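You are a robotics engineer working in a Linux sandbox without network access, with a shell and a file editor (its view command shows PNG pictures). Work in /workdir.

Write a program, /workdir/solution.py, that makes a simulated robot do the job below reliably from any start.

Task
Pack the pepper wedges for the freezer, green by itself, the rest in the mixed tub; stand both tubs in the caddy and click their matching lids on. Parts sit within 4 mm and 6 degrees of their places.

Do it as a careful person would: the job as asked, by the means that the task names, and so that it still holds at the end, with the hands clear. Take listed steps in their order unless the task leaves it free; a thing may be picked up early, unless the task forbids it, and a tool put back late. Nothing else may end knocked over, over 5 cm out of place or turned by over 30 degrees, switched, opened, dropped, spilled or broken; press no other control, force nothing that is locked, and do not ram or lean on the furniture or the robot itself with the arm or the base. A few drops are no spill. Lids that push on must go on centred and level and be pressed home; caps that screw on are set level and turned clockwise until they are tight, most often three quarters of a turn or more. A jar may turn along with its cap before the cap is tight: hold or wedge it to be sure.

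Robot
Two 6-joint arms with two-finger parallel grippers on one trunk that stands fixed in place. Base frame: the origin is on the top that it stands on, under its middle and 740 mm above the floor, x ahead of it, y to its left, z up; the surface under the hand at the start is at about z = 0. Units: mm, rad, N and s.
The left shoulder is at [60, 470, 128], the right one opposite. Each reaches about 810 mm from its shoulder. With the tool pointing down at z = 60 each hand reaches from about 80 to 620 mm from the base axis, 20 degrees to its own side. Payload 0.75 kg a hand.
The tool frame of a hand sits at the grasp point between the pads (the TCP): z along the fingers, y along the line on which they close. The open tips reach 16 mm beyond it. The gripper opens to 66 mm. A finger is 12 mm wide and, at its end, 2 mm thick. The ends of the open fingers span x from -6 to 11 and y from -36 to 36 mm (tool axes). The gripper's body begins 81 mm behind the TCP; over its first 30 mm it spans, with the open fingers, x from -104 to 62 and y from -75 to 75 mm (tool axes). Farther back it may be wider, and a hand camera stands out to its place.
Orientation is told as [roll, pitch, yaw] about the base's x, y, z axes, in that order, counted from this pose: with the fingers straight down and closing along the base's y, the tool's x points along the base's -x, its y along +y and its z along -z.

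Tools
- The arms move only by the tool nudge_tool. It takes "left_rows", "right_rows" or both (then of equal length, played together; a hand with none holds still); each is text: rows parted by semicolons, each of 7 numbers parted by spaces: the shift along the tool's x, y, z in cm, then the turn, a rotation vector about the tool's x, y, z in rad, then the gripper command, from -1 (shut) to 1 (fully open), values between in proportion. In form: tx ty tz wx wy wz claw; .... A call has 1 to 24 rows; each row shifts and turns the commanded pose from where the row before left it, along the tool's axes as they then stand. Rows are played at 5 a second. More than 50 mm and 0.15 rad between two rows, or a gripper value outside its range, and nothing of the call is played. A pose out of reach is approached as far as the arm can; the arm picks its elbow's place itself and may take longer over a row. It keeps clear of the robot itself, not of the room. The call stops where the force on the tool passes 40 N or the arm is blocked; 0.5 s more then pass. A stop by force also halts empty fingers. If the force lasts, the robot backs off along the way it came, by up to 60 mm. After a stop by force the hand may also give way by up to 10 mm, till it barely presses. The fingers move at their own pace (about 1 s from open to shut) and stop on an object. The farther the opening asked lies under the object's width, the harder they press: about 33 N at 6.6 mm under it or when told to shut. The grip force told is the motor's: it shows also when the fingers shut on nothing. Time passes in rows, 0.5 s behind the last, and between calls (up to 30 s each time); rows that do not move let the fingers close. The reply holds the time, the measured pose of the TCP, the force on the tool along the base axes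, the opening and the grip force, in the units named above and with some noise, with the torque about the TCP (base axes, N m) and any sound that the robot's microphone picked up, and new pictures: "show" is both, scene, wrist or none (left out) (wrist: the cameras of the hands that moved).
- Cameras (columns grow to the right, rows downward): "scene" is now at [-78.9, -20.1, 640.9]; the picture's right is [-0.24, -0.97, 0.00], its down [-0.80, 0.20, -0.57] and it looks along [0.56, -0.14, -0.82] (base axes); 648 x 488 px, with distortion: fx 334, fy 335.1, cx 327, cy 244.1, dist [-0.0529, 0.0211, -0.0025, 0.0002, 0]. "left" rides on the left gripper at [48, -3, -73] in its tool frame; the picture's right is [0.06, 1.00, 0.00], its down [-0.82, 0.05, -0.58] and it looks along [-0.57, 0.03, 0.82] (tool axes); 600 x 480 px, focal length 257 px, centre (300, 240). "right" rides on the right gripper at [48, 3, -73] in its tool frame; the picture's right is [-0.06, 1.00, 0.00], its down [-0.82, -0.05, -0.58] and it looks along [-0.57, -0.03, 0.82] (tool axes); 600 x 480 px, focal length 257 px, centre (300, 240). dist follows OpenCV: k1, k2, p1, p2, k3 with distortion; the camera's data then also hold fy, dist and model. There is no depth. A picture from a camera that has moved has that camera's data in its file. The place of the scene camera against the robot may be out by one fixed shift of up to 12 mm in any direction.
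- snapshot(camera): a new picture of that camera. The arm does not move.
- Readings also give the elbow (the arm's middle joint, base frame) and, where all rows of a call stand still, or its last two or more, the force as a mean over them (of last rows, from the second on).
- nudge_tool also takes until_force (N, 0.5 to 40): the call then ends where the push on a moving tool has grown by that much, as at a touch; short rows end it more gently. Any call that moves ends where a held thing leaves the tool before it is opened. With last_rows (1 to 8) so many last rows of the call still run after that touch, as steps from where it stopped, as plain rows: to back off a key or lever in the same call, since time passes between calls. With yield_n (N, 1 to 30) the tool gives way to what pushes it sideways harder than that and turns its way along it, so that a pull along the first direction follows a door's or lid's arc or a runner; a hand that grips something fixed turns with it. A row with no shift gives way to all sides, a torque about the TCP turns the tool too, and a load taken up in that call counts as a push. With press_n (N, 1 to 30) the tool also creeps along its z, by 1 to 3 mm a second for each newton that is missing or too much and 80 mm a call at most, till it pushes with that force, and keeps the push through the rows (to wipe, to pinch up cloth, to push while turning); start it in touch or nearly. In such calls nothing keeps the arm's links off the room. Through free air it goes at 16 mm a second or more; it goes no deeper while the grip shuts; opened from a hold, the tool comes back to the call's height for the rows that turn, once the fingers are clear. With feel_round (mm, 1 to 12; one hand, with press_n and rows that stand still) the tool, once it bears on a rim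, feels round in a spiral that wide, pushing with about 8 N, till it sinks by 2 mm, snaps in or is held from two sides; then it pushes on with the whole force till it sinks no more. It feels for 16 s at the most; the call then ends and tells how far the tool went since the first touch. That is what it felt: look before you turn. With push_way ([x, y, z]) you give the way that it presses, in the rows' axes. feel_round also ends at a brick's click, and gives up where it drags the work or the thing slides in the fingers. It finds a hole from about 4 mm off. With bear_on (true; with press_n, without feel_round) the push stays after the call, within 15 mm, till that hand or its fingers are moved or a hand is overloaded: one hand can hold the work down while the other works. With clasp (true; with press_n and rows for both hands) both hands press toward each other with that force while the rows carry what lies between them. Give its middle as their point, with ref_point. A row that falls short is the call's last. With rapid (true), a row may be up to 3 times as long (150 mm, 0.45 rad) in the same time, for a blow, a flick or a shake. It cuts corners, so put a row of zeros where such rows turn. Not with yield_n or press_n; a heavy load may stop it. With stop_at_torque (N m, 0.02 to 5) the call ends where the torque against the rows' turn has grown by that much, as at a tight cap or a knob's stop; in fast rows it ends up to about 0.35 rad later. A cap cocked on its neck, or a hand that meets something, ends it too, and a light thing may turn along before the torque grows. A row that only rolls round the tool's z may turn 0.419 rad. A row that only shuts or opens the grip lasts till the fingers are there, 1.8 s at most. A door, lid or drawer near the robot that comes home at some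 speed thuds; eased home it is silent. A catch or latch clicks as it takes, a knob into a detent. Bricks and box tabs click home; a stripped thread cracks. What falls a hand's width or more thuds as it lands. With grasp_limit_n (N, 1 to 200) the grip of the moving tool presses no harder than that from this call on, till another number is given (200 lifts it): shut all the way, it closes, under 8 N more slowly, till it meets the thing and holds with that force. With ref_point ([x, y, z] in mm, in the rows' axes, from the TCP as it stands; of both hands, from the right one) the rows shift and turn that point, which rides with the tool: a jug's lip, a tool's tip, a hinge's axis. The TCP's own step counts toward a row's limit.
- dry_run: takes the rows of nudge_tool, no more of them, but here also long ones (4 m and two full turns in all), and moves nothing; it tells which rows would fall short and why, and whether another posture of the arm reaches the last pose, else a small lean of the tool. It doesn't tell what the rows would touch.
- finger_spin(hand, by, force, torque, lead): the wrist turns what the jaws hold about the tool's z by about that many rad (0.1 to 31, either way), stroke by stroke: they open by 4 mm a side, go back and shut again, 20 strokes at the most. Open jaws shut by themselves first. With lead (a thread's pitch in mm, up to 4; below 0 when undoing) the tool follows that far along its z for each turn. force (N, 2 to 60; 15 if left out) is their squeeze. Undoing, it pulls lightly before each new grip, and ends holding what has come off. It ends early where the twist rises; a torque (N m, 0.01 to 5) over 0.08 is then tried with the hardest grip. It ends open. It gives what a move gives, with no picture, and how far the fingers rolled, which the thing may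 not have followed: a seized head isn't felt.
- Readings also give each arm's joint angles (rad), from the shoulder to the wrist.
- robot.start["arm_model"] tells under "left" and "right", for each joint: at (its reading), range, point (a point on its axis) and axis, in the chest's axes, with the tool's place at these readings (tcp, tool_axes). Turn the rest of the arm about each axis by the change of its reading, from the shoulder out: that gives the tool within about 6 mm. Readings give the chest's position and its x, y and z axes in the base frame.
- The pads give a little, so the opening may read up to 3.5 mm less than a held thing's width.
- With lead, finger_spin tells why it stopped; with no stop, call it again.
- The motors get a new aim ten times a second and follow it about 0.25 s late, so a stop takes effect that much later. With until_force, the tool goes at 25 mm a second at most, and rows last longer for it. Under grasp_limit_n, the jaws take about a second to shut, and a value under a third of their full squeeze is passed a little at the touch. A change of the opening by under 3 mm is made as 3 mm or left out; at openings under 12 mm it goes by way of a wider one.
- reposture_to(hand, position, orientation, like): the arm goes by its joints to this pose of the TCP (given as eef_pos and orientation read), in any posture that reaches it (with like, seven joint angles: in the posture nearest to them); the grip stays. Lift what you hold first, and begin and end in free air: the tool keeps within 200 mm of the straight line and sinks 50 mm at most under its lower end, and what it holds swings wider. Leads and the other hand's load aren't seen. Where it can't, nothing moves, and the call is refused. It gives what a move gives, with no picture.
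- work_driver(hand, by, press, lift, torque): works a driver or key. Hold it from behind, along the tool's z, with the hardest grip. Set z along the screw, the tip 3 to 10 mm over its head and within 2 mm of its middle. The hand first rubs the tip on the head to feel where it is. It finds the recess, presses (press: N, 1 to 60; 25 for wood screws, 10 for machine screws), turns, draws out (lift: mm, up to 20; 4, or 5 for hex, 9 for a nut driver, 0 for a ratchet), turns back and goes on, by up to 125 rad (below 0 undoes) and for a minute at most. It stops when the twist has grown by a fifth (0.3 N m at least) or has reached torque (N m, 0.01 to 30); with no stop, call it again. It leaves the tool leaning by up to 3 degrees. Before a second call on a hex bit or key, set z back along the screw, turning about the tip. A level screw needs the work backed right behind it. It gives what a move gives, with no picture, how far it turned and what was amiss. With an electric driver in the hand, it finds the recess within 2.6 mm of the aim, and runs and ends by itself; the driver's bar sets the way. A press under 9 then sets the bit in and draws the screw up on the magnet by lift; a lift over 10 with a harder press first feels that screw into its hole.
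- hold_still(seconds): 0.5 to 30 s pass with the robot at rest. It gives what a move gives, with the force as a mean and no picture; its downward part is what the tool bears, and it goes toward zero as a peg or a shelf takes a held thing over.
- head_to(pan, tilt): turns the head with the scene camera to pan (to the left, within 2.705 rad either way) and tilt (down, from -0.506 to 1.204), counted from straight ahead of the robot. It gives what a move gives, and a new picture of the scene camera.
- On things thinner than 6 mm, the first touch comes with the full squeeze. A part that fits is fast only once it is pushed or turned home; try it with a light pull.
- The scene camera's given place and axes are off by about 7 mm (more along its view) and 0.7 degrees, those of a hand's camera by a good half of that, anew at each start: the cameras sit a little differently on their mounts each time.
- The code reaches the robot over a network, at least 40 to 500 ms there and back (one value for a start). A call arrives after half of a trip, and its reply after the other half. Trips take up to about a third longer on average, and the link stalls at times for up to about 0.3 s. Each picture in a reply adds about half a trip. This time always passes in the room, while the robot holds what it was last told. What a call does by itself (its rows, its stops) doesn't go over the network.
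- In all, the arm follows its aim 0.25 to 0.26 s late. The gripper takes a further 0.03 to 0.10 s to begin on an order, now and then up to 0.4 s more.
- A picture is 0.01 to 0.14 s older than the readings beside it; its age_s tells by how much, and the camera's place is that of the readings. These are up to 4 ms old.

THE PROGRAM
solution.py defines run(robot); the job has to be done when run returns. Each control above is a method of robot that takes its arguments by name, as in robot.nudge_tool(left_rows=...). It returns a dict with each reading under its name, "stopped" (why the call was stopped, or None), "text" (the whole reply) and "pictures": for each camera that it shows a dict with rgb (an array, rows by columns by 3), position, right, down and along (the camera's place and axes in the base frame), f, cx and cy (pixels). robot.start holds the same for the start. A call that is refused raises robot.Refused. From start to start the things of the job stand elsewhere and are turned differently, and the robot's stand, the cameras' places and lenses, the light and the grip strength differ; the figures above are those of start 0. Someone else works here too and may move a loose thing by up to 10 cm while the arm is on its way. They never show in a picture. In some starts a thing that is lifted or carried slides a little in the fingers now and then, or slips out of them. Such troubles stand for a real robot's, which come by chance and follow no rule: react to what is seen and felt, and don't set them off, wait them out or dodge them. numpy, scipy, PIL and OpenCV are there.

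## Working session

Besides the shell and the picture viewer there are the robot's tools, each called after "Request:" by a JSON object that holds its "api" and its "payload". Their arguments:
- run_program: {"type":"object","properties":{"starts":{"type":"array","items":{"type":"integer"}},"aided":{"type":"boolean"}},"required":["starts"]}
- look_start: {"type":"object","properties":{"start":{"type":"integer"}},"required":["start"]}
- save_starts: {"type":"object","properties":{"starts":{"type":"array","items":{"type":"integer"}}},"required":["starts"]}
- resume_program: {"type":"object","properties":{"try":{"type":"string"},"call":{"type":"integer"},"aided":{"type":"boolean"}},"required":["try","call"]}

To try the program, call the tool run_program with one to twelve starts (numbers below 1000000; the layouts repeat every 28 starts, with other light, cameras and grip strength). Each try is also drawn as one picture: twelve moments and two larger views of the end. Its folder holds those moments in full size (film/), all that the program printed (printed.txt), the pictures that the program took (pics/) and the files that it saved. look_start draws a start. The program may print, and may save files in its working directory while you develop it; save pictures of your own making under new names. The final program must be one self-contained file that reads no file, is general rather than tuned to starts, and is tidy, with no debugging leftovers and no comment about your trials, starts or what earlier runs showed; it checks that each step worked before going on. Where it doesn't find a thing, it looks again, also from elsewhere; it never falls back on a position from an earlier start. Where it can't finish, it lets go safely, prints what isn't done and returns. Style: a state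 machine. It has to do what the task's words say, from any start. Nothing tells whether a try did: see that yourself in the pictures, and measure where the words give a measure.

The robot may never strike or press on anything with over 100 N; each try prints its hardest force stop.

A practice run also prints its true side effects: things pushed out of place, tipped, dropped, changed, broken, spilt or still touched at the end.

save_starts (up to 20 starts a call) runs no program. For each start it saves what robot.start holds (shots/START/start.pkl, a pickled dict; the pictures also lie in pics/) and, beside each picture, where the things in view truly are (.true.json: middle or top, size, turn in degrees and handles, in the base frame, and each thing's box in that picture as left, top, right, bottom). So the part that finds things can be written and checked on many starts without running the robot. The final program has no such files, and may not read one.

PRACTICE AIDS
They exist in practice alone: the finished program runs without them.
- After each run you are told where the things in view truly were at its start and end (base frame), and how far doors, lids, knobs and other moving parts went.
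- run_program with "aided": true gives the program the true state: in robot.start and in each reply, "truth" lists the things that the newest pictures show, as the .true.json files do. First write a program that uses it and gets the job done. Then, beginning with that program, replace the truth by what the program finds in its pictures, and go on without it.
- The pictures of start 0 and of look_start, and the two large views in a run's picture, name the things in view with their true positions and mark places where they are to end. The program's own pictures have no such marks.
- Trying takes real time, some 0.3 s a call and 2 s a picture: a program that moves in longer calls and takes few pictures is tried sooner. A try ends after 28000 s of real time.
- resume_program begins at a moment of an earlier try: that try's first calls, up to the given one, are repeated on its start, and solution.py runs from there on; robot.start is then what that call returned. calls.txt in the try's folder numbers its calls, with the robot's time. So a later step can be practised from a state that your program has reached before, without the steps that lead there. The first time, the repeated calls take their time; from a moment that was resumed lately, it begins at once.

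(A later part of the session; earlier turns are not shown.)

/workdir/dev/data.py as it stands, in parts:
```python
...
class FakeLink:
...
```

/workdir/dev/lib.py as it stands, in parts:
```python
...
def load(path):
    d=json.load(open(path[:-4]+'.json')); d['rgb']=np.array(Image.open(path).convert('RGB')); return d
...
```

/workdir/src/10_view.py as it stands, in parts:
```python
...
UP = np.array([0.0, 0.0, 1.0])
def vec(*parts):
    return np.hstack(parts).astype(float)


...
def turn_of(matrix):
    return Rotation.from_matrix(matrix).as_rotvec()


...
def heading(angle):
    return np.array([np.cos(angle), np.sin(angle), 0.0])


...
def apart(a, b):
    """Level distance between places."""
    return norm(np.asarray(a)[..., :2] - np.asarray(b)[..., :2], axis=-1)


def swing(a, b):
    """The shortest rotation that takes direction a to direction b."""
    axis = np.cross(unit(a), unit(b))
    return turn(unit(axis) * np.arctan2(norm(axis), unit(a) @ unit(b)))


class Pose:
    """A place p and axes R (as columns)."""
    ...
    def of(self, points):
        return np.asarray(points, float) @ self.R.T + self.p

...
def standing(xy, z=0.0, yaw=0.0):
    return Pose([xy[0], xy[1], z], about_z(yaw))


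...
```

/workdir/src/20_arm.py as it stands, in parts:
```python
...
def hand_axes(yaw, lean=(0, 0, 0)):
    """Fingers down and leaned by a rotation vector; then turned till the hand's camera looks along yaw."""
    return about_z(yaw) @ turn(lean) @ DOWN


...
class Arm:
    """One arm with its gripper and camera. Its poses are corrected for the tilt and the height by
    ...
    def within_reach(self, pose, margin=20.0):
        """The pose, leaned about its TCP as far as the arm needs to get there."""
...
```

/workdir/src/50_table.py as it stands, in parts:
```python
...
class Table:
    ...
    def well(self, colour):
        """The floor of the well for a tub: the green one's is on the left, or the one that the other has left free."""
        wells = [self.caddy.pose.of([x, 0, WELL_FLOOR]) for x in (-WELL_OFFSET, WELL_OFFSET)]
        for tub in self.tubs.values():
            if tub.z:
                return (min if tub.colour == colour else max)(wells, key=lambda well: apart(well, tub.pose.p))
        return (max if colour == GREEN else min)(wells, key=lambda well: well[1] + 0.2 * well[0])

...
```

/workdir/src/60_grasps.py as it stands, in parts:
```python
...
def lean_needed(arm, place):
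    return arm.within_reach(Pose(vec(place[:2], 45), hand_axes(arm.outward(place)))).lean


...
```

View /workdir/tmp/a.png

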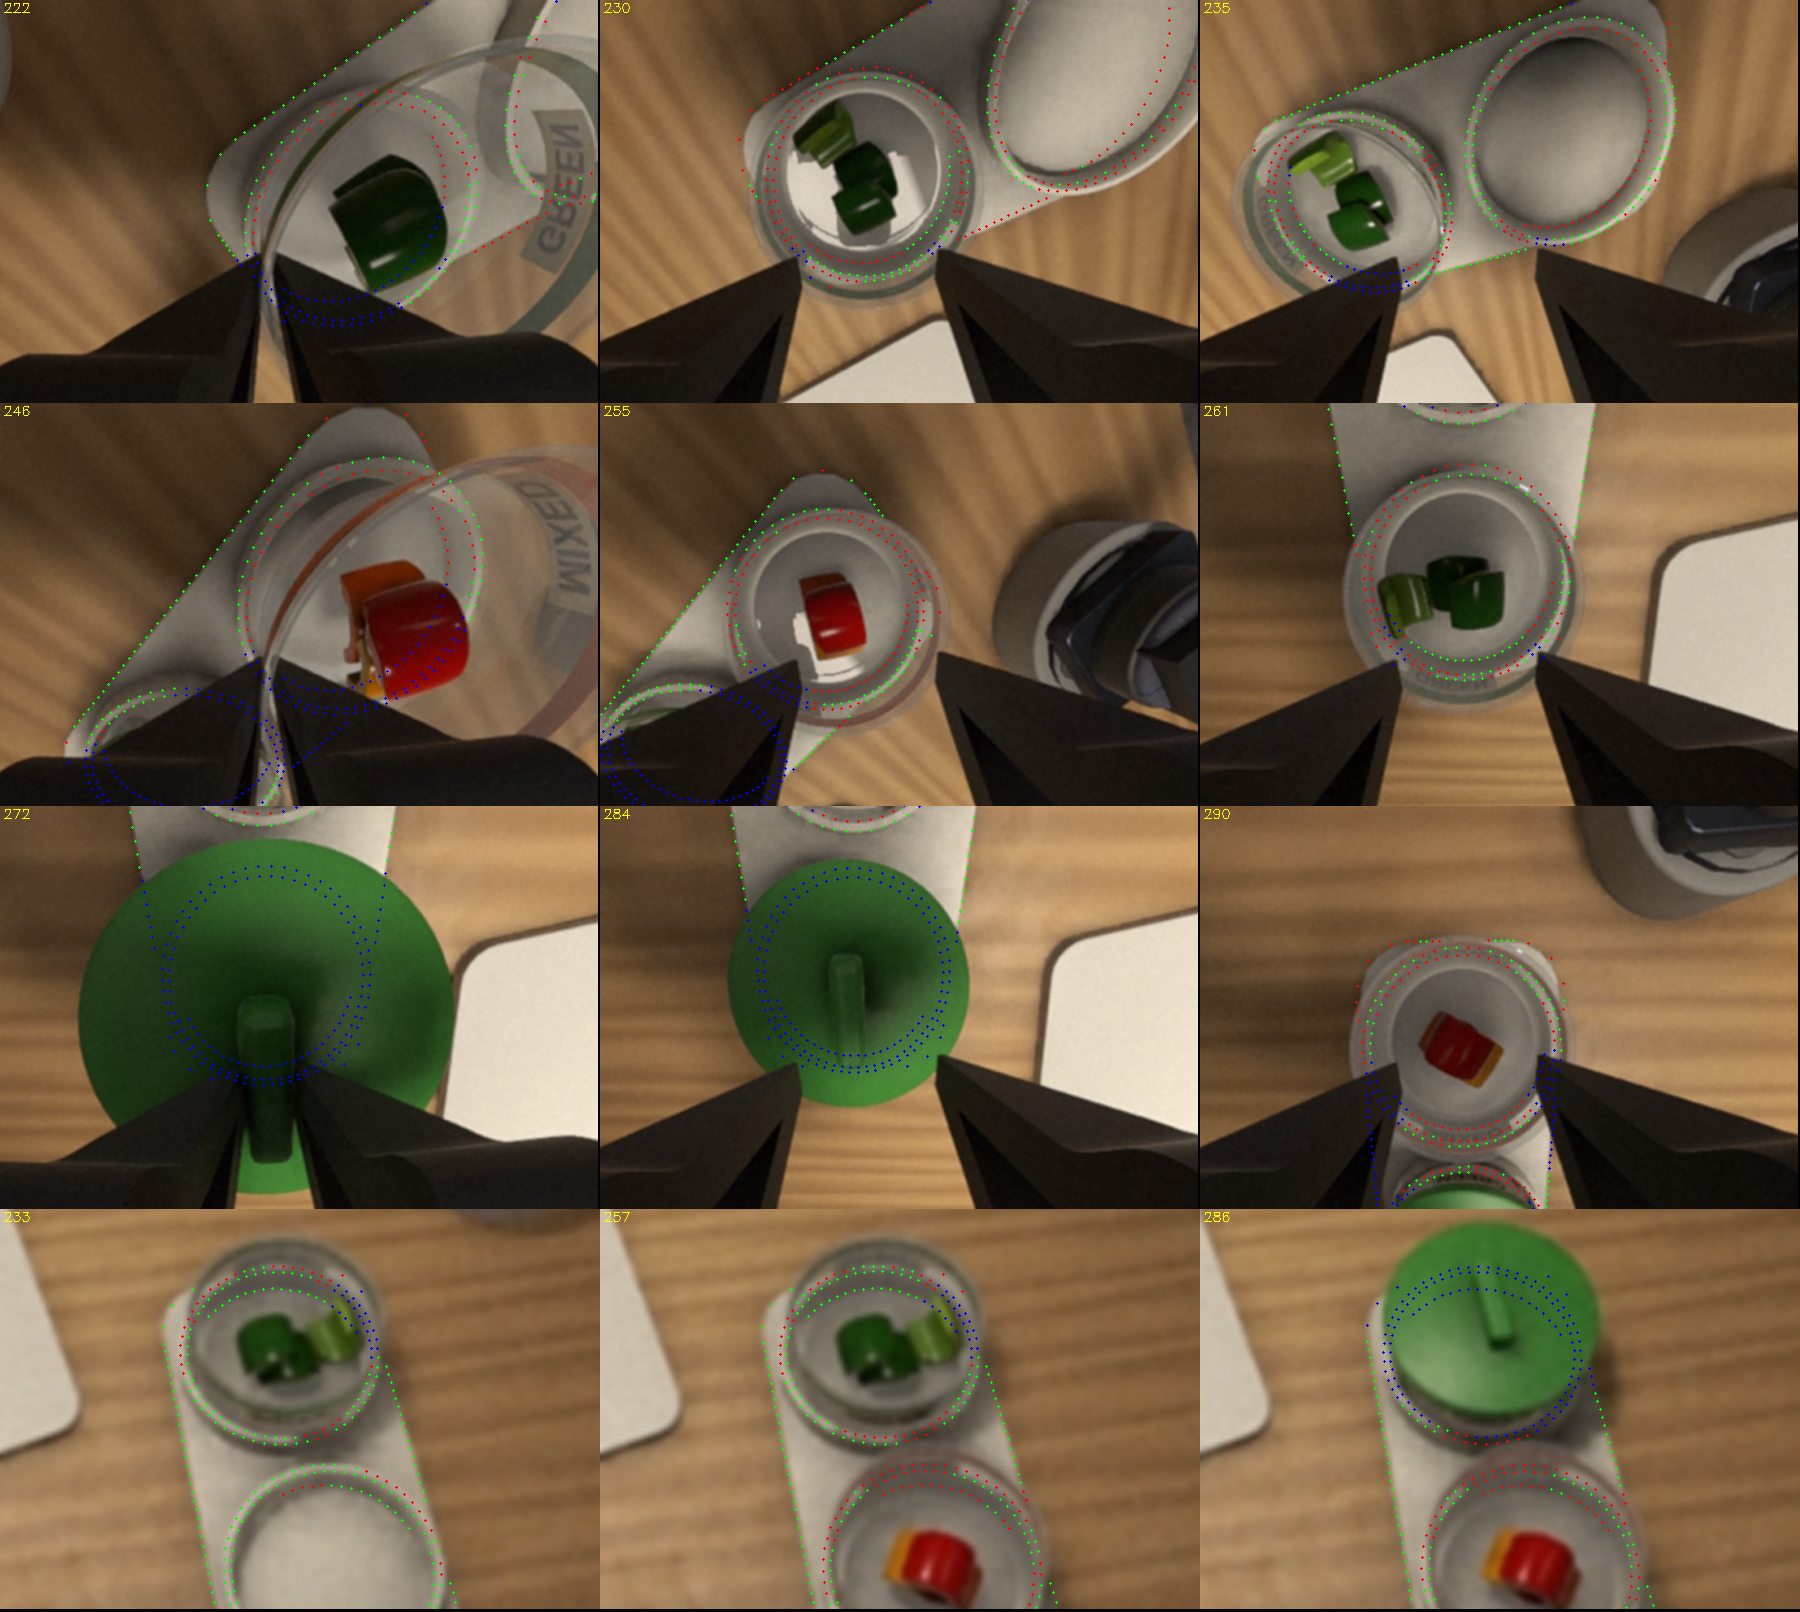

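```bash
cd /workdir; cat dev/layouts.py; cat dev/t_survey.py; cat > dev/t.py <<'EOF'
exec(open('/workdir/dev/data.py').read())
for s in range(28):
    st=pickle.load(open(f'shots/{s}/start.pkl','rb')); arm=Arm(FakeLink(st),'right')
    T=json.load(open(glob.glob(f'shots/{s}/pics/*scene.true.json')[0])); T=T if isinstance(T,list) else T['things']
    out=[]
    for t in T:
        p=np.array(t['centre'])
        if t['name']=='tub lid':
            q=arm.within_reach(Pose(vec(p[:2],29),hand_axes(0)),10); l=turn_of(swing(-UP,q.R[:,2])); h=heading(np.radians(t['yaw']))
            out.append('lid(%d,%d) d%d lean %.0f roll %.0f'%(*p[:2],apart(p,arm.shoulder),np.degrees(q.lean),abs(np.degrees(l@h))))
        if 'pepper tub' in t['name']:
            out.append('tub d%d %.0f'%(apart(p,arm.shoulder),np.degrees(lean_needed(arm,p))))
        if 'caddy' in t['name']:
            c=standing(p,0,np.radians(t['yaw']))
            for x in (-57,57):
                w=c.of([x,0,0]); q=arm.within_reach(Pose(vec(w[:2],81),hand_axes(0)),10); l=turn_of(swing(-UP,q.R[:,2]))
                out.append('well(%d,%d) lean %.0f roll %.0f'%(*w[:2],np.degrees(q.lean),abs(np.degrees(l@c.R[:,0]))))
            out.append('yaw %d'%t['yaw'])
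    print(s,' | '.join(out))
EOF
python3 dev/t.py
```

```text
from lib import *
def top(T,s,k=0.33):
    im=np.full((int(760*k),int(1200*k),3),255,np.uint8)
    P=lambda p:(int((520-p[1])*k),int((700-p[0])*k))
    def poly(c,size,yaw,col):
        pts=[vec(c[:2],0)+about_z(np.radians(yaw))@[a*size[0]/2,b*size[1]/2,0] for a,b in((1,1),(1,-1),(-1,-1),(-1,1))]
        cv2.polylines(im,[np.array([P(p) for p in pts])],True,col,1)
    cv2.circle(im,P((0,0)),int(50*k),(0,0,0),1); cv2.circle(im,P((60,-470)),int(105*k),(0,0,0),1); cv2.circle(im,P((60,470)),int(105*k),(0,0,0),1)
    cv2.circle(im,P((60,-470)),int(570*k),(200,200,255),1); cv2.circle(im,P((60,470)),int(570*k),(255,200,200),1)
    for t in T:
        n,c=t['name'],t['centre']
        if 'wedge' in n: cv2.circle(im,P(c),int(15*k),(0,160,0) if 'green' in n else (0,100,255),-1)
        elif n.endswith('pepper tub'): cv2.circle(im,P(c),int(49*k),(0,160,0) if 'green' in n else (0,100,255),1)
        elif n=='tub lid': cv2.circle(im,P(c),int(53*k),(150,0,150),2)
        elif 'rice' in n: cv2.circle(im,P(c),int(17*k),(120,120,120),1)
        else: poly(c,t['size'],t['yaw'],(90,90,90))
    cv2.putText(im,str(s),(3,12),0,.45,(0,0,0)); cv2.rectangle(im,(0,0),im.shape[1::-1],(0,0,0)); return im
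if __name__=='__main__':
    tile([top(json.load(open(f'shots/{s}/pics/000_scene.true.json'))['things'],s) for s in range(28)],5)
# offline: the survey's perception on the 28 start pictures (arms not parked there)
from lib import *
for s in range(28):
    T=json.load(open(f'shots/{s}/pics/000_scene.true.json'))['things']; v=View(load(f'shots/{s}/pics/000_scene.png'))
    tb=Table([vec(60,470,128),vec(60,-470,128)]); raw=find_wedges(v); L=find_leaflets(v); tb.leaflets=L; tb.hide_leaflets(v)
    for th in tb.things:
        f=th.find(v)
        if f: th.note(v,f)
    W=tb.loose_wedges(v); W2=[w for w in W if tb.lies_on_top(v,w)]; TW=[t for t in T if 'wedge' in t['name']]
    d=[(min(TW,key=lambda t:apart(t['centre'],w.p)),w) for w in W2]
    print(s,len(L),[th.name for th in tb.things if not th.pose],len(TW),len(W),len(W2),['%.0f%s'%(apart(t['centre'],w.p),'' if ('green' in t['name'])==(w.colour==GREEN) else 'X') for t,w in d],'leaflet blobs passing',sum(tb.lies_on_top(v,w) for w in raw if any(leaflet_gap(l.inv().of(w.p))<-10 for l in L)))
0 well(223,-111) lean 0 roll 0 | well(109,-111) lean 14 roll 4 | yaw 180 | tub d225 0 | tub d337 0 | lid(437,-400) d383 lean 0 roll 0 | lid(235,-458) d175 lean 0 roll 0
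1 well(355,-53) lean 0 roll 0 | well(348,-166) lean 0 roll 0 | yaw -94 | tub d197 0 | tub d298 0 | lid(477,-439) d418 lean 0 roll 0 | lid(201,-146) d353 lean 0 roll 0
2 well(293,-164) lean 0 roll 0 | well(220,-77) lean 0 roll 0 | yaw 130 | tub d245 0 | tub d356 0 | lid(530,-473) d470 lean 0 roll 0 | lid(219,-467) d159 lean 0 roll 0
3 well(302,-115) lean 0 roll 0 | well(313,-228) lean 0 roll 0 | yaw -84 | tub d204 0 | tub d352 0 | lid(499,-520) d441 lean 0 roll 0 | lid(279,-507) d222 lean 0 roll 0
4 well(358,-64) lean 0 roll 0 | well(358,-178) lean 0 roll 0 | yaw -90 | tub d179 0 | tub d299 0 | lid(541,-456) d481 lean 0 roll 0 | lid(173,-112) d375 lean 0 roll 0
5 well(240,-201) lean 0 roll 0 | well(333,-134) lean 0 roll 0 | yaw 36 | tub d272 0 | tub d412 0 | lid(461,-542) d407 lean 0 roll 0 | lid(259,-497) d200 lean 0 roll 0
6 well(325,-172) lean 0 roll 0 | well(332,-59) lean 0 roll 0 | yaw 86 | tub d188 0 | tub d337 0 | lid(489,-466) d429 lean 0 roll 0 | lid(251,-464) d191 lean 0 roll 0
7 well(247,-95) lean 0 roll 0 | well(252,-208) lean 0 roll 0 | yaw -87 | tub d224 0 | tub d472 0 | lid(439,-401) d385 lean 0 roll 0 | lid(263,-515) d207 lean 0 roll 0
8 well(252,-133) lean 0 roll 0 | well(365,-130) lean 0 roll 0 | yaw 2 | tub d191 0 | tub d358 0 | lid(499,-425) d441 lean 0 roll 0 | lid(249,-476) d189 lean 0 roll 0
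9 well(259,-206) lean 0 roll 0 | well(340,-125) lean 0 roll 0 | yaw 45 | tub d187 0 | tub d359 0 | lid(452,-476) d392 lean 0 roll 0 | lid(239,-500) d181 lean 0 roll 0
10 well(320,-67) lean 0 roll 0 | well(321,-180) lean 0 roll 0 | yaw -89 | tub d245 0 | tub d344 0 | lid(539,-438) d480 lean 0 roll 0 | lid(334,-459) d274 lean 0 roll 0
11 well(315,-99) lean 0 roll 0 | well(202,-80) lean 0 roll 0 | yaw 170 | tub d236 0 | tub d374 0 | lid(487,-418) d430 lean 0 roll 0 | lid(304,-449) d245 lean 0 roll 0
12 well(288,-112) lean 0 roll 0 | well(401,-127) lean 0 roll 0 | yaw -8 | tub d215 0 | tub d408 0 | lid(445,-426) d387 lean 0 roll 0 | lid(242,-454) d182 lean 0 roll 0
13 well(266,-90) lean 0 roll 0 | well(377,-117) lean 0 roll 0 | yaw -14 | tub d243 12 | tub d254 0 | lid(437,-459) d377 lean 0 roll 0 | lid(230,-467) d170 lean 0 roll 0
14 well(380,-99) lean 0 roll 0 | well(267,-96) lean 0 roll 0 | yaw 178 | tub d302 4 | tub d387 0 | lid(410,-424) d353 lean 0 roll 0 | lid(235,-316) d233 lean 0 roll 0
15 well(328,-113) lean 0 roll 0 | well(319,-226) lean 0 roll 0 | yaw -95 | tub d213 8 | tub d337 0 | lid(552,-501) d492 lean 0 roll 0 | lid(227,-475) d167 lean 0 roll 0
16 well(327,-86) lean 0 roll 0 | well(220,-123) lean 0 roll 0 | yaw -161 | tub d255 0 | tub d384 0 | lid(423,-432) d365 lean 0 roll 0 | lid(264,-476) d204 lean 0 roll 0
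17 well(375,-99) lean 0 roll 0 | well(376,-212) lean 0 roll 0 | yaw -89 | tub d236 0 | tub d394 0 | lid(599,-528) d542 lean 0 roll 0 | lid(249,-483) d189 lean 0 roll 0
18 well(388,-64) lean 0 roll 0 | well(388,-178) lean 0 roll 0 | yaw -90 | tub d268 0 | tub d397 0 | lid(594,-445) d534 lean 0 roll 0 | lid(357,-464) d296 lean 0 roll 0
19 well(137,-167) lean 2 roll 1 | well(250,-162) lean 0 roll 0 | yaw 3 | tub d231 0 | tub d357 0 | lid(475,-485) d415 lean 0 roll 0 | lid(240,-470) d180 lean 0 roll 0
20 well(225,-129) lean 0 roll 0 | well(114,-106) lean 13 roll 1 | yaw 168 | tub d250 0 | tub d386 0 | lid(480,-398) d426 lean 0 roll 0 | lid(265,-438) d207 lean 0 roll 0
21 well(270,-44) lean 0 roll 0 | well(383,-41) lean 0 roll 0 | yaw 2 | tub d300 0 | tub d388 0 | lid(471,-431) d412 lean 0 roll 0 | lid(311,-426) d254 lean 0 roll 0
22 well(203,-169) lean 0 roll 0 | well(196,-56) lean 0 roll 0 | yaw 94 | tub d249 0 | tub d369 0 | lid(384,-154) d452 lean 0 roll 0 | lid(313,-460) d253 lean 0 roll 0
23 well(325,-163) lean 0 roll 0 | well(230,-100) lean 0 roll 0 | yaw 146 | tub d230 0 | tub d355 0 | lid(460,-471) d399 lean 0 roll 0 | lid(223,-454) d163 lean 0 roll 0
24 well(322,-48) lean 0 roll 0 | well(322,-162) lean 0 roll 0 | yaw -90 | tub d196 0 | tub d361 0 | lid(485,-453) d425 lean 0 roll 0 | lid(245,-447) d186 lean 0 roll 0
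25 well(385,-44) lean 0 roll 0 | well(385,-158) lean 0 roll 0 | yaw -90 | tub d248 0 | tub d391 0 | lid(574,-447) d514 lean 0 roll 0 | lid(357,-464) d297 lean 0 roll 0
26 well(254,-100) lean 0 roll 0 | well(140,-100) lean 6 roll 2 | yaw -180 | tub d232 6 | tub d355 0 | lid(485,-437) d426 lean 0 roll 0 | lid(316,-433) d258 lean 0 roll 0
27 well(417,-195) lean 0 roll 0 | well(304,-180) lean 0 roll 0 | yaw 172 | tub d261 0 | tub d395 0 | lid(591,-481) d531 lean 0 roll 0 | lid(250,-492) d191 lean 0 roll 0
```

```bash
cd /workdir; cat > dev/moves.py <<'EOF'
# moves.py RUN: when things truly moved (from the aided log)
import pickle,sys,numpy as np
log=pickle.load(open(sys.argv[1]+'/log.pkl','rb')); last={}
for e in log:
    for t in e['reply'].get('truth') or []:
        if 'wedge' in t['name'] or 'rice' in t['name'] or 'cored' in t['name'] or t['name']=='tub lid': continue
        c=np.array(t['centre']+[t['yaw']]); k=t['name']
        if k in last and np.abs((c-last[k][1]+180)%360-180).max()>1.5: print(last[k][0],'->',e['n'],k,last[k][1],c,t['tilt'])
        if k not in last or np.abs((c-last[k][1]+180)%360-180).max()>1.5: last[k]=(e['n'],c)
        else: last[k]=(e['n'],last[k][1])
EOF
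python3 dev/moves.py runs/015_start0 | head -30; sed -n '110,215p' runs/015_start0/printed.txt | grep -v "level tilt" | cut -c1-130
```

```text
23 -> 24 small white chopping board [313.  80.   5. -78.] [316.  85.   5. -78.] 0
39 -> 40 small white chopping board [316.  85.   5. -78.] [316.  89.   5. -79.] 0
61 -> 62 small white chopping board [316.  89.   5. -79.] [319.  87.   5. -79.] 0
74 -> 75 small white chopping board [319.  87.   5. -79.] [318.  89.   5. -80.] 0
83 -> 84 small white chopping board [318.  89.   5. -80.] [312.  88.   5. -80.] 0
183 -> 184 green pepper tub [ 156. -266.   27.   61.] [ 153. -268.   28.   66.] 1
184 -> 185 green pepper tub [ 153. -268.   28.   66.] [ 153. -269.   57.   66.] 1
185 -> 186 green pepper tub [ 153. -269.   57.   66.] [ 221. -123.   64.   81.] 1
187 -> 188 green pepper tub [ 221. -123.   64.   81.] [ 224. -113.   54.   81.] 1
189 -> 190 green pepper tub [ 224. -113.   54.   81.] [ 225. -114.   32.   80.] 1
206 -> 207 mixed pepper tub [ 327. -264.   27. -104.] [ 325. -265.   57. -103.] 2
207 -> 208 mixed pepper tub [ 325. -265.   57. -103.] [ 110. -113.   65.  -88.] 1
209 -> 210 mixed pepper tub [ 110. -113.   65.  -88.] [ 108. -113.   52.  -88.] 2
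211 -> 212 mixed pepper tub [ 108. -113.   52.  -88.] [ 107. -113.   54.  -87.] 3
212 -> 213 mixed pepper tub [ 107. -113.   54.  -87.] [ 109. -109.   33.  -88.] 3
214 -> 215 mixed pepper tub [ 109. -109.   33.  -88.] [ 108. -110.   31.  -88.] 0
241 -> 242 green pepper tub [ 225. -114.   32.   80.] [ 223. -115.   31.   81.] 0
242 -> 243 freezer caddy [ 166. -111.   11.  180.] [ 166. -117.   11.  178.] 0
242 -> 243 green pepper tub [ 223. -115.   31.   81.] [ 224. -121.   31.   80.] 0
242 -> 243 mixed pepper tub [ 108. -110.   31.  -88.] [ 108. -114.   31.  -90.] 0
207 -> 248 leaflet [ 572. -102.  133.  -92.] [582. 539. 133. -90.] 0
     grip (0, 6) 32.6
     85 to [409.5  97.2  56.5] 1 miss [-4.3  0.8 -2.4] 1.0 lean 0 tw -0.7 F [-0.7, 2.1, -8.3]
[85] t=158 relay_wedge left 
     86 to [230.  60.  54.] 3 miss [-2.1  1.4  1.6] 0.3 lean 0 tw -0.7 F [0.9, -1.9, 4.6]
     87 to [230.  60.  29.] 1 miss [-1.  -0.3 -1.7] 0.4 lean 0 tw -0.7 F [0.5, -4.1, 5.3]
     grip (46.6,) 46.6
     89 to [229.6  59.5  61.8] 1 miss [-0.4  0.5 -0.5] 0.7 lean 0 tw -0.7 F [-0.8, 1.6, -8.6]
[89] t=166 pick_wedge left ('green', array([398.3,  53.8,  16.9]))
     90 to [398.3  53.8 105. ] 2 miss [-0.4 -1.1  1.5] 0.2 lean 0 tw 0.0 F [-16.9, 18.6, -5.5]
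     wedge [391.   55.2  16.9] axis z 0.0 crown z 1.0 misfit 0.4 (array([ 1. ,  0.2, -1.1]), [10.0, 25.0])
     92 to [390.4  52.3  71. ] 2 miss [-0.5 -3.   2.4] 0.6 lean 0 tw -0.8 F [6.0, -6.4, 4.4]
     wedge [390.1  55.7  16.9] axis z 0.0 crown z 1.0 misfit 0.6 (array([ 0.1,  0.7, -1.1]), [10.0, 25.0])
     94 to [389.6  52.8  50. ] 1 miss [-0.2 -0.7 -2.8] 0.4 lean 0 tw -0.8 F [1.7, -3.8, 5.6]
     95 to [389.6  52.8  50. ] 1 miss [-0.2 -0.3 -3.3] 0.4 lean 0 tw -0.8 F [11.1, -14.2, -2.4]
     96 to [389.6  52.8  50. ] 1 miss [-0.3  0.1  0.8] 0.2 lean 0 tw -0.8 F [11.5, -14.5, -3.0]
     97 to [389.6  52.8  29. ] 1 miss [-1.   1.3  1. ] 0.1 lean 0 tw -0.8 F [4.0, -3.6, 5.7]
     grip (0, 6) 25.7
     99 to [388.7  54.2  57.8] 1 miss [-1.5  1.4  1.5] 0.6 lean 0 tw -0.8 F [-2.7, 2.5, -8.2]
[99] t=182 relay_wedge left 
     100 to [300.  30.  54.] 3 miss [-0.1  0.8  0.7] 0.5 lean 0 tw -0.9 F [2.2, -2.1, 5.1]
     101 to [300.  30.  29.] 1 miss [-1.2  0.7 -0.9] 0.1 lean 0 tw -0.9 F [2.5, -5.0, 8.4]
     grip (39.7,) 39.6
     103 to [298.5  30.8  62. ] 1 miss [-0.4 -0.5  0.3] 0.2 lean 0 tw -0.9 F [0.3, 0.5, -6.8]
     104 to [280. 490. 260.] 2 miss [-2.7  3.7 -2.7] 0.4 lean 0 tw -0.1 F [-5.3, -2.4, -8.9]
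[104] t=194 pick_wedge right ('green', array([250.,  10.,  18.]))
     105 to [250.  10. 105.] 2 miss [ 0.5 -2.9 -2.3] 0.7 lean 0 tw -0.0 F [-7.4, -19.3, -3.5]
     wedge [247.9   7.6  16.9] axis z 0.0 crown z 1.0 misfit 0.4 (array([ 1.9, -4.4, -1.1]), [10.0, 25.0])
     107 to [249.1  10.3  71. ] 2 miss [-1.9  2.3 -1.8] 0.1 lean 0 tw -0.1 F [2.4, 3.3, 5.3]
     wedge [248.1   7.3  16.9] axis z 0.0 crown z 1.0 misfit 0.5 (array([ 2.1, -4.7, -1.1]), [10.0, 25.0])
     109 to [249.4  10.   50. ] 1 miss [-1.   1.6 -2.1] 0.6 lean 0 tw -0.1 F [1.0, 2.3, 5.4]
     110 to [249.4  10.   50. ] 1 miss [-0.5 -0.2 -7.1] 0.6 lean 0 tw -0.1 F [7.7, 20.9, -1.7]
     111 to [249.4  10.   50. ] 1 miss [ 0.5 -1.5  0.3] 0.2 lean 0 tw -0.1 F [8.3, 19.7, -4.2]
     112 to [249.4  10.   29. ] 1 miss [-1.6 -1.8  0.2] 0.1 lean 0 tw -0.1 F [0.5, 2.4, 5.9]
     grip (0, 6) 25.9
     114 to [247.8   8.   57.8] 1 miss [-0.5 -1.8 -1.3] 0.9 lean 0 tw -0.1 F [1.6, 3.0, -6.9]
[114] t=209 drop_wedge right 
     115 to [ 153.2 -270.6  125. ] 2 miss [-0.1 -2.4  1.8] 0.3 lean 0 tw -0.0 F [3.0, 12.0, -0.7]
     sight green tub True [ 153.3 -271.3   -0.3] [-2.7 -5.3]
     117 to [ 153.4 -271.1   80.7] 1 miss [-1.1 -0.7  0.1] 0.6 lean 0 tw 0.0 F [0.5, 0.9, 6.8]
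     118 to [ 153.3 -271.3   38.7] 1 miss [-0.4 -1.5 -0.3] 0.3 lean 0 tw 0.0 F [-0.5, 1.1, 6.2]
     grip (33.9,) 33.8
     120 to [ 153.4 -272.6  123. ] 1 miss [-0.  -1.4 -0.7] 0.6 lean 0 tw 0.0 F [1.1, 1.4, -9.7]
     sight green tub True [ 153.5 -270.8   -0.1] [-2.5 -4.8]
[121] t=220 pick_wedge right ('mixed', array([230.,  60.,  18.]))
     122 to [230.  60. 105.] 2 miss [-0.3  0.6  0.2] 0.7 lean 5 tw -0.0 F [-7.5, -22.4, -4.5]
     wedge [233.3  58.1  16.9] axis z 0.0 crown z 1.0 misfit 0.6 (array([ 3.3, -2.9, -1.1]), [10.0, 25.0])
     124 to [230.6  59.1  71.2] 2 miss [-1.4  1.4 -3.2] 0.4 lean 1 tw 1.4 F [1.7, 3.7, 5.6]
     wedge [232.5  58.1  16.9] axis z 0.0 crown z 1.0 misfit 0.5 (array([ 2.5, -2.9, -1.1]), [10.0, 25.0])
     126 to [229.7  59.1  50.2] 1 miss [ 0.3  0.1 -5.6] 0.5 lean 1 tw 1.4 F [-0.5, -1.7, 4.1]
     127 to [229.7  59.1  50.2] 1 miss [-0.5 -1.4 -7.2] 0.9 lean 1 tw 1.4 F [5.8, 15.0, -4.6]
     128 to [229.7  59.1  50.2] 1 miss [ 0.1 -0.5  0.5] 0.4 lean 1 tw 1.4 F [7.6, 20.3, -3.0]
     129 to [229.8  59.3  29.2] 1 miss [-1.6  0.4 -0.4] 0.2 lean 1 tw 1.4 F [0.5, 4.0, 5.4]
     grip (0, 6) 25.9
     131 to [228.2  59.2  57.7] 1 miss [-0.9 -1.2  0.4] 0.4 lean 1 tw 1.4 F [0.5, 0.0, -8.1]
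[131] t=237 drop_wedge right 
     132 to [ 324.8 -269.   125. ] 2 miss [-1.6  0.5  0.6] 0.8 lean 0 tw -0.0 F [10.2, 7.1, -2.2]
     sight mixed tub True [ 324.3 -268.4    0.8] [-2.7 -4.4]
     134 to [ 329.  -265.2   81.8] 1 miss [-2.  -0.8  0.6] 0.3 lean 1 tw -0.0 F [1.0, 2.0, 6.3]
     135 to [ 329.1 -264.8   39.8] 1 miss [-1.6 -1.  -1.4] 0.2 lean 1 tw -0.0 F [0.5, -1.1, 5.5]
     grip (33.7,) 33.6
     137 to [ 327.2 -266.3  122.8] 1 miss [-0.8 -0.5 -0.6] 0.2 lean 1 tw -0.0 F [1.7, 2.1, -8.5]
     sight mixed tub True [ 324.7 -268.4    0.3] [-2.3 -4.4]
[138] t=250 pick_wedge right ('mixed', array([304.6, -25. ,   6.9]))
     139 to [304.6 -25.  105. ] 2 miss [ 2.7  1.6 -0.1] 0.4 lean 0 tw -0.0 F [-9.9, -17.6, -3.2]
     wedge [304.2 -21.2   6.9] axis z 0.0 crown z 1.0 misfit 0.4 (array([ 2.2, -2.2, -1.1]), [0.0, 15.0])
     141 to [305.9 -18.7  61. ] 2 miss [-0.   1.7 -5. ] 0.7 lean 0 tw -0.1 F [1.5, 3.0, 5.6]
     wedge [303.7 -21.6   6.9] axis z 0.0 crown z 1.0 misfit 0.4 (array([ 1.7, -2.6, -1.1]), [0.0, 15.0])
     143 to [305.5 -19.2  40. ] 1 miss [-2.6 -3.2 -9.5] 1.0 lean 0 tw -0.1 F [1.3, 3.6, 5.3]
     144 to [305.5 -19.2  40. ] 1 miss [-0.4 -3.5 -3.6] 0.5 lean 0 tw -0.1 F [9.7, 17.5, -2.2]
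     145 to [305.5 -19.2  40. ] 1 miss [-0.2 -0.2 -0.5] 0.3 lean 0 tw -0.1 F [-9.0, -16.9, -1.0]
     146 to [305.5 -19.2  19. ] 1 miss [-0.9  0.7 -3.1] 0.3 lean 0 tw -0.1 F [2.1, 0.2, 6.0]
     grip (0, 6) 25.2
     148 to [305.8 -19.9  44.5] 1 miss [-1.6  0.6 -2.2] 0.2 lean 0 tw -0.1 F [0.0, -0.2, -9.5]
[148] t=264 drop_wedge right 
     149 to [ 324.7 -268.4  125. ] 2 miss [-0.5  0.4  0.3] 0.7 lean 0 tw -0.0 F [9.8, 8.6, -1.5]
     sight mixed tub True [ 325.  -268.1    0.4] [-2.  -4.1]
     151 to [ 330.3 -264.5   81.4] 1 miss [-2.9 -0.7 -2.6] 0.3 lean 1 tw 0.0 F [-0.3, 0.1, 5.6]
     152 to [ 329.7 -264.4   39.4] 1 miss [-2.6 -0.7  2.4] 0.4 lean 1 tw 0.0 F [-0.7, -0.3, 15.2]
     grip (33.2,) 33.1
     154 to [ 327.7 -266.   122.2] 1 miss [-0.8 -0.7  0.7] 0.6 lean 1 tw 0.0 F [0.3, -0.1, -8.3]
     sight mixed tub True [ 325.5 -267.9    0. ] [-2.5 -3.9]
[155] t=275 pick_wedge right ('green', array([304.2,  23.9,  16.9]))
     156 to [304.2  23.9 105. ] 2 miss [ 1.5 -2.  -5.8] 0.9 lean 5 tw -0.0 F [-5.5, -8.7, 0.2]
     wedge [302.7  29.4  16.9] axis z 0.0 crown z 1.0 misfit 0.4 (array([ 1.7, -2.6, -1.1]), [10.0, 25.0])
     158 to [303.4  30.9  71.2] 2 miss [ 1.1 -1.9 -6.6] 0.6 lean 1 tw 0.0 F [-10.6, -22.6, -3.2]
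     wedge [302.4  28.9  16.9] axis z 0.0 crown z 1.0 misfit 0.5 (array([ 1.4, -3.1, -1.1]), [10.0, 25.0])
     160 to [303.3  30.9  50.2] 1 miss [-0.6 -1.4 -6.5] 0.8 lean 1 tw 0.0 F [-4.6, -10.1, 1.7]
     161 to [303.3  30.9  50.2] 1 miss [ 0.3 -0.1  1.1] 0.2 lean 1 tw 0.0 F [9.7, 21.3, 0.2]
     162 to [303.5  31.4  29.2] 1 miss [-0.2  0.3  0. ] 0.4 lean 1 tw 0.0 F [1.2, 3.3, 5.7]
     grip (0, 6) 25.9
     164 to [302.4  30.9  55.5] 1 miss [-2.   0.7 -1. ] 0.2 lean 1 tw 0.0 F [0.5, -0.7, -8.4]
[164] t=288 drop_wedge right 
     165 to [ 153.5 -270.8  125. ] 2 miss [-0.9 -1.6 -1.7] 0.5 lean 0 tw -0.0 F [6.9, 9.6, -1.0]
```

```bash
cd /workdir; cat dev/lag.py; python3 dev/lag.py runs/015_start0 2>&1 | sed -n '1,110p' | cut -c1-170
```

```text
from lib import *
class FakeRobot:
    def __init__(s,start): s.start=start
def table(run,S):
    start=pickle.load(open(f'shots/{S}/start.pkl','rb')); log=pickle.load(open(f'runs/{run}/log.pkl','rb'))
    link=Link(FakeRobot(start)); A={s:Arm(link,s) for s in('left','right')}; cmd={s:A[s].read_pose for s in A}; q={s:A[s].joints() for s in A}; qc=dict(q); out=[]
    for e in log:
        if e['name']!='nudge_tool': continue
        side='left' if 'left_rows' in e['args'] else 'right'; a=A[side]; link.now=e['reply']
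        if e['reply']['stopped'] or 'press_n' in e['args']: break
        path=[qc[side]]
        for r in e['args'][side+'_rows'].split(';'):
            r=np.array(r.split(),float); cmd[side]=cmd[side]*Pose(r[:3]*10,turn(r[3:6])); path.append(a.inverse(cmd[side],path[-1]))
        q1=a.joints(); J=a.forward(q1)[1]; tau=J[:3].T@vec(a.reading('force'))/1000+J[3:].T@vec(a.reading('torque'))
        out.append(dict(n=e['n'],side=side,path=np.array(path),q0=q[side],q1=q1,tau=tau,J=J,f=e.get('follow'),t=e['reply']['t'],raw=vec(a.reading('joint angles'))[a.used])); q[side]=q1; qc[side]=path[-1]
    return out
if __name__=='__main__':
    np.set_printoptions(precision=1)
    for o in table('014_start0',0):
        if o['side']=='right': print('%3d %2d'%(o['n'],len(o['path'])-1),'dc',' '.join('%5.0f'%v for v in 1000*(o['path'][-1]-o['path'][0])),'| lag',' '.join('%5.1f'%v for v in 1000*(o['path'][-1]-o['q1'])),'| tau',' '.join('%5.2f'%v for v in o['tau']))
  2  8 dc  -786  -517   457     0    50  -789 | lag   6.6  -7.1   3.7  -8.5  -2.5   4.5 | tau  0.04 -0.01 -3.60  0.04 -2.48  0.07
  7 13 dc  1372   579  -145    -8  -423    90 | lag  -1.5   5.7 -13.7  11.1   5.1  -9.9 | tau -0.08  0.95  4.58 -0.10  2.92  0.02
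  9  6 dc  -197  -530   524    52    -8   -43 | lag  -6.7 -19.8   8.0  11.5  10.5  -4.8 | tau  0.31 -0.39 -3.71  0.23 -2.55 -0.00
 11  7 dc  -463   404  -375   -11   -23    23 | lag   1.5  12.8  -6.7  -3.7   2.9  13.1 | tau -0.02  0.59  4.08 -0.21  2.07 -0.05
 13  8 dc  -742  -477    -5    -0   436   -87 | lag   6.0 -15.4 -10.8 -12.6   8.5   9.6 | tau -0.09  1.54  1.34 -0.20 -0.81 -0.01
 15 15 dc  1314  1203  -985    -5  -159    99 | lag   1.5  16.5 -24.1   8.1   9.7  -5.3 | tau  0.37  2.08  5.70 -0.00  4.23  0.04
 17 12 dc    -7    10   108    20  -130 -1170 | lag  -2.9   1.1  12.6  12.6 -14.0  -8.9 | tau  0.18  0.45  2.90  0.16  2.51  0.04
 19  1 dc     7   -17    55     5   -61    -4 | lag  -0.1 -16.4  28.8  14.6 -22.9  -8.6 | tau -0.59 -2.22 -3.34 -0.29 -1.73 -0.02
 20  1 dc    -4    -5    16     2    -9     2 | lag  -4.0 -20.8  18.4  13.7 -14.2  -5.7 | tau -0.11 -1.70 -4.19 -0.08 -2.71 -0.01
 21  1 dc    -2    -5   -17    -3    10     4 | lag  -5.1 -24.8  -1.9  10.6  -0.5  -2.8 | tau  0.19  1.97  0.59  0.09 -0.57 -0.02
 22  1 dc    -1    -4   -13    -2    12     1 | lag  -3.8 -28.5  -1.1   7.8  -5.6  -1.5 | tau  0.49  3.04  2.70  0.18  0.74 -0.00
 23  4 dc     5    53    49    -1   -64    -5 | lag   1.5   9.1   9.3   8.8 -14.1  -4.9 | tau -0.09 -2.98 -2.19 -0.14 -0.31 -0.03
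 24  2 dc     0     0     0     0     0     0 | lag   0.5   8.8   8.8   8.7 -13.3  -5.9 | tau  0.45 -4.96 -3.39  0.09 -0.46 -0.02
 25  5 dc    -1   -65   -58    -1    87     7 | lag  -0.6 -43.0   3.5   8.6  -9.5  -0.2 | tau -0.12  4.37  2.05 -0.02 -0.51 -0.00
 26 18 dc  -582  -756   930    29  -192  1114 | lag  -7.8 -20.0   4.1   0.7   5.9   1.8 | tau  0.03  0.30 -3.92  0.24 -3.05 -0.01
 28  5 dc   -10    90    96    13  -159   -27 | lag  -0.9  16.4   4.8   1.5  -7.3   5.8 | tau  0.11 -1.80 -1.71  0.07  0.11  0.00
 29  1 dc    12    14   -18    -7    -2    13 | lag   5.4  21.5 -12.5  -4.4  -5.4   4.3 | tau -0.24  0.82  3.99 -0.29  2.46 -0.03
 30  1 dc     6     5   -12    -6     7    -5 | lag   2.7  21.5 -12.1   1.3  -1.5   0.7 | tau -0.29  0.92  4.25 -0.24  1.99  0.02
 31  6 dc    -0    82    80    16  -150   -17 | lag   4.6  13.7  11.2  -2.4 -12.4   6.8 | tau  0.44 -1.96 -2.12  0.21 -0.18 -0.05
 32  2 dc     0     0     0     0     0     0 | lag   4.6  13.9   9.4  -2.6 -10.7   7.0 | tau  0.13 -1.46 -0.95  0.16  0.05  0.04
 33  8 dc   -12  -172  -161   -18   298    24 | lag  -0.0 -18.9  -3.0  -5.8  -1.0   6.4 | tau  0.12  2.61  1.59  0.15 -0.65  0.03
 35  9 dc   663   585  -739   -44   213    52 | lag   2.9  12.3  -9.3  12.3  -6.4  -3.4 | tau -0.18  1.62  5.13 -0.20  3.43  0.01
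 37  8 dc   -18    40    69    23  -102   654 | lag  -4.1   7.4   9.4  15.0 -11.0   1.4 | tau  0.30 -2.31 -1.98  0.08 -0.30 -0.06
 39  1 dc    -3    24    34     3   -59    84 | lag  -1.6  12.3   0.4  11.1  -0.9   2.7 | tau  0.24 -2.91 -1.97  0.06 -0.04 -0.05
 40  1 dc     5   -34   -17    -7    10    -7 | lag   3.9 -23.3  -5.6   2.6  -3.0  -1.4 | tau  0.03  2.80  2.89  0.09  0.79  0.09
 41  1 dc     3    -7    18    -5    -7     2 | lag   1.9 -29.3   9.7   9.5  -4.9  -1.4 | tau -0.61 -0.35 -4.48 -0.06 -3.16  0.00
 42  1 dc    -6    -6     1     7     7    -2 | lag  -3.3 -35.4  10.6  14.4  -7.8  -2.8 | tau  0.00  1.25 -2.53 -0.06 -2.78 -0.01
 43  4 dc    -1    55    27     6   -64    -4 | lag  -4.4   8.6   9.4  19.2 -12.7  -8.3 | tau  0.71 -2.45 -1.80  0.18 -0.10 -0.04
 44  1 dc    -2     9    -0     4    -2    -4 | lag  -3.0  11.5   5.2  15.8  -5.0  -6.5 | tau  0.32 -2.51 -1.85  0.10 -0.16 -0.01
 45  2 dc     0     0     0     0     0     0 | lag  -0.6  10.4   5.2  16.0  -6.7  -5.3 | tau -0.05 -4.33 -3.12 -0.05 -0.26 -0.01
 46  5 dc    -1   -73   -52    -3    79    10 | lag   0.7 -36.2  -6.3   8.4  -1.7   0.6 | tau  0.74  3.66  1.85  0.30 -0.40 -0.01
 47 13 dc  -137  -990  1034   -19   -49  -752 | lag -11.9 -12.0   4.9  11.4   4.4 -18.2 | tau  0.26 -0.47 -4.03  0.37 -2.71  0.04
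 49  5 dc    -3    89   123    10  -199   -13 | lag  -2.0  17.7   4.9  17.0  -5.1 -11.5 | tau -0.14 -1.10 -1.35 -0.24  0.30 -0.05
 50  6 dc    10   129    78     9  -189    -5 | lag   1.5  16.0   7.5   9.7  -7.6  -6.6 | tau -0.03 -1.14 -1.24 -0.04  0.32 -0.02
 51  2 dc     0     0     0     0     0     0 | lag   1.5  16.1   5.6   9.5  -3.8  -6.3 | tau  0.07 -1.04 -0.87  0.09  0.47  0.01
 52  8 dc   -13  -222  -187   -14   378    17 | lag  -2.9 -11.4  -8.0   6.7   1.6   1.8 | tau -0.04  1.52  1.34  0.04 -0.85  0.01
 54 12 dc -1232     9  -454    -6   490   -69 | lag   5.1  11.1  -4.8 -13.0   3.0  12.2 | tau  0.11  0.54  3.32  0.01  1.12 -0.03
 80 14 dc  1306  1058  -790     7  -244    93 | lag   0.4   7.4  -5.7  11.5  -4.3 -10.7 | tau -0.17  2.60  5.93 -0.16  3.67  0.07
 82  1 dc    -6    39    57     7   -99   -53 | lag  -6.4   9.1   5.5  15.1  -2.4 -10.8 | tau -0.40 -2.06 -1.65 -0.24 -0.20 -0.02
 84  1 dc    -4    20    37     4   -57    -2 | lag  -3.8   9.4   4.1  10.3  -1.9  -1.6 | tau  0.75 -2.57 -2.10  0.25 -0.36 -0.01
 85  1 dc     5   -35   -17    -7    10    10 | lag  -2.3 -26.7  -7.6   9.8   2.7  -6.7 | tau -0.16  3.14  2.75 -0.05  0.63 -0.03
 86  1 dc    -4   -15     0     4     4    -9 | lag  -6.3 -38.0  -0.6  14.2  -4.0  -7.7 | tau -0.37  1.66 -1.88 -0.20 -2.20 -0.01
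 87  1 dc    -2   -11    18     2   -10     9 | lag  -4.2 -36.8   6.8  14.6  -4.1   3.0 | tau  0.13 -0.94 -5.85  0.04 -4.21 -0.05
 88  4 dc     6    59    29     1   -53     3 | lag   2.0  13.4   2.3  11.8  -4.4   2.3 | tau -0.09 -2.92 -2.23 -0.04 -0.32 -0.04
 89  1 dc     3    17   -18    -6     9    -2 | lag   4.8  14.9 -12.4   4.3   2.4   0.2 | tau  0.22  1.60  5.46  0.05  3.57  0.04
 90  2 dc     0     0     0     0     0     0 | lag   3.8   9.9  -3.4  14.1  -5.0  -3.4 | tau -0.83 -1.12  1.28 -0.41  1.60 -0.02
 91  5 dc    -2   -69   -42    -1    77     5 | lag   0.7 -36.9  -6.9  12.4  -2.0  -0.1 | tau -0.02  3.83  1.89 -0.14 -0.42 -0.01
 92 14 dc   -72 -1070  1169    -4  -125    10 | lag   1.0 -12.9   8.6   6.1   5.8   1.0 | tau -0.07 -0.29 -3.73  0.16 -2.56  0.03
 94  5 dc     6   102   112    11  -205   -13 | lag   6.4  13.3  10.9  12.9  -8.1  -6.3 | tau -0.21 -1.23 -1.78 -0.27  0.08 -0.06
 95  6 dc     7   127    75    10  -191   -12 | lag  -1.4  20.6   7.1  11.1  -9.7  -8.6 | tau  0.29 -1.34 -1.72  0.08  0.09 -0.07
 96  2 dc     0     0     0     0     0     0 | lag  -1.7  20.2   6.1  11.0  -8.3  -8.7 | tau -0.04 -1.20 -1.08 -0.04  0.41 -0.03
 97  8 dc    -9  -228  -182   -17   377    27 | lag   3.0  -7.7  -6.8   2.8  -0.3   3.7 | tau -0.05  1.66  1.65  0.00 -0.69  0.00
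```

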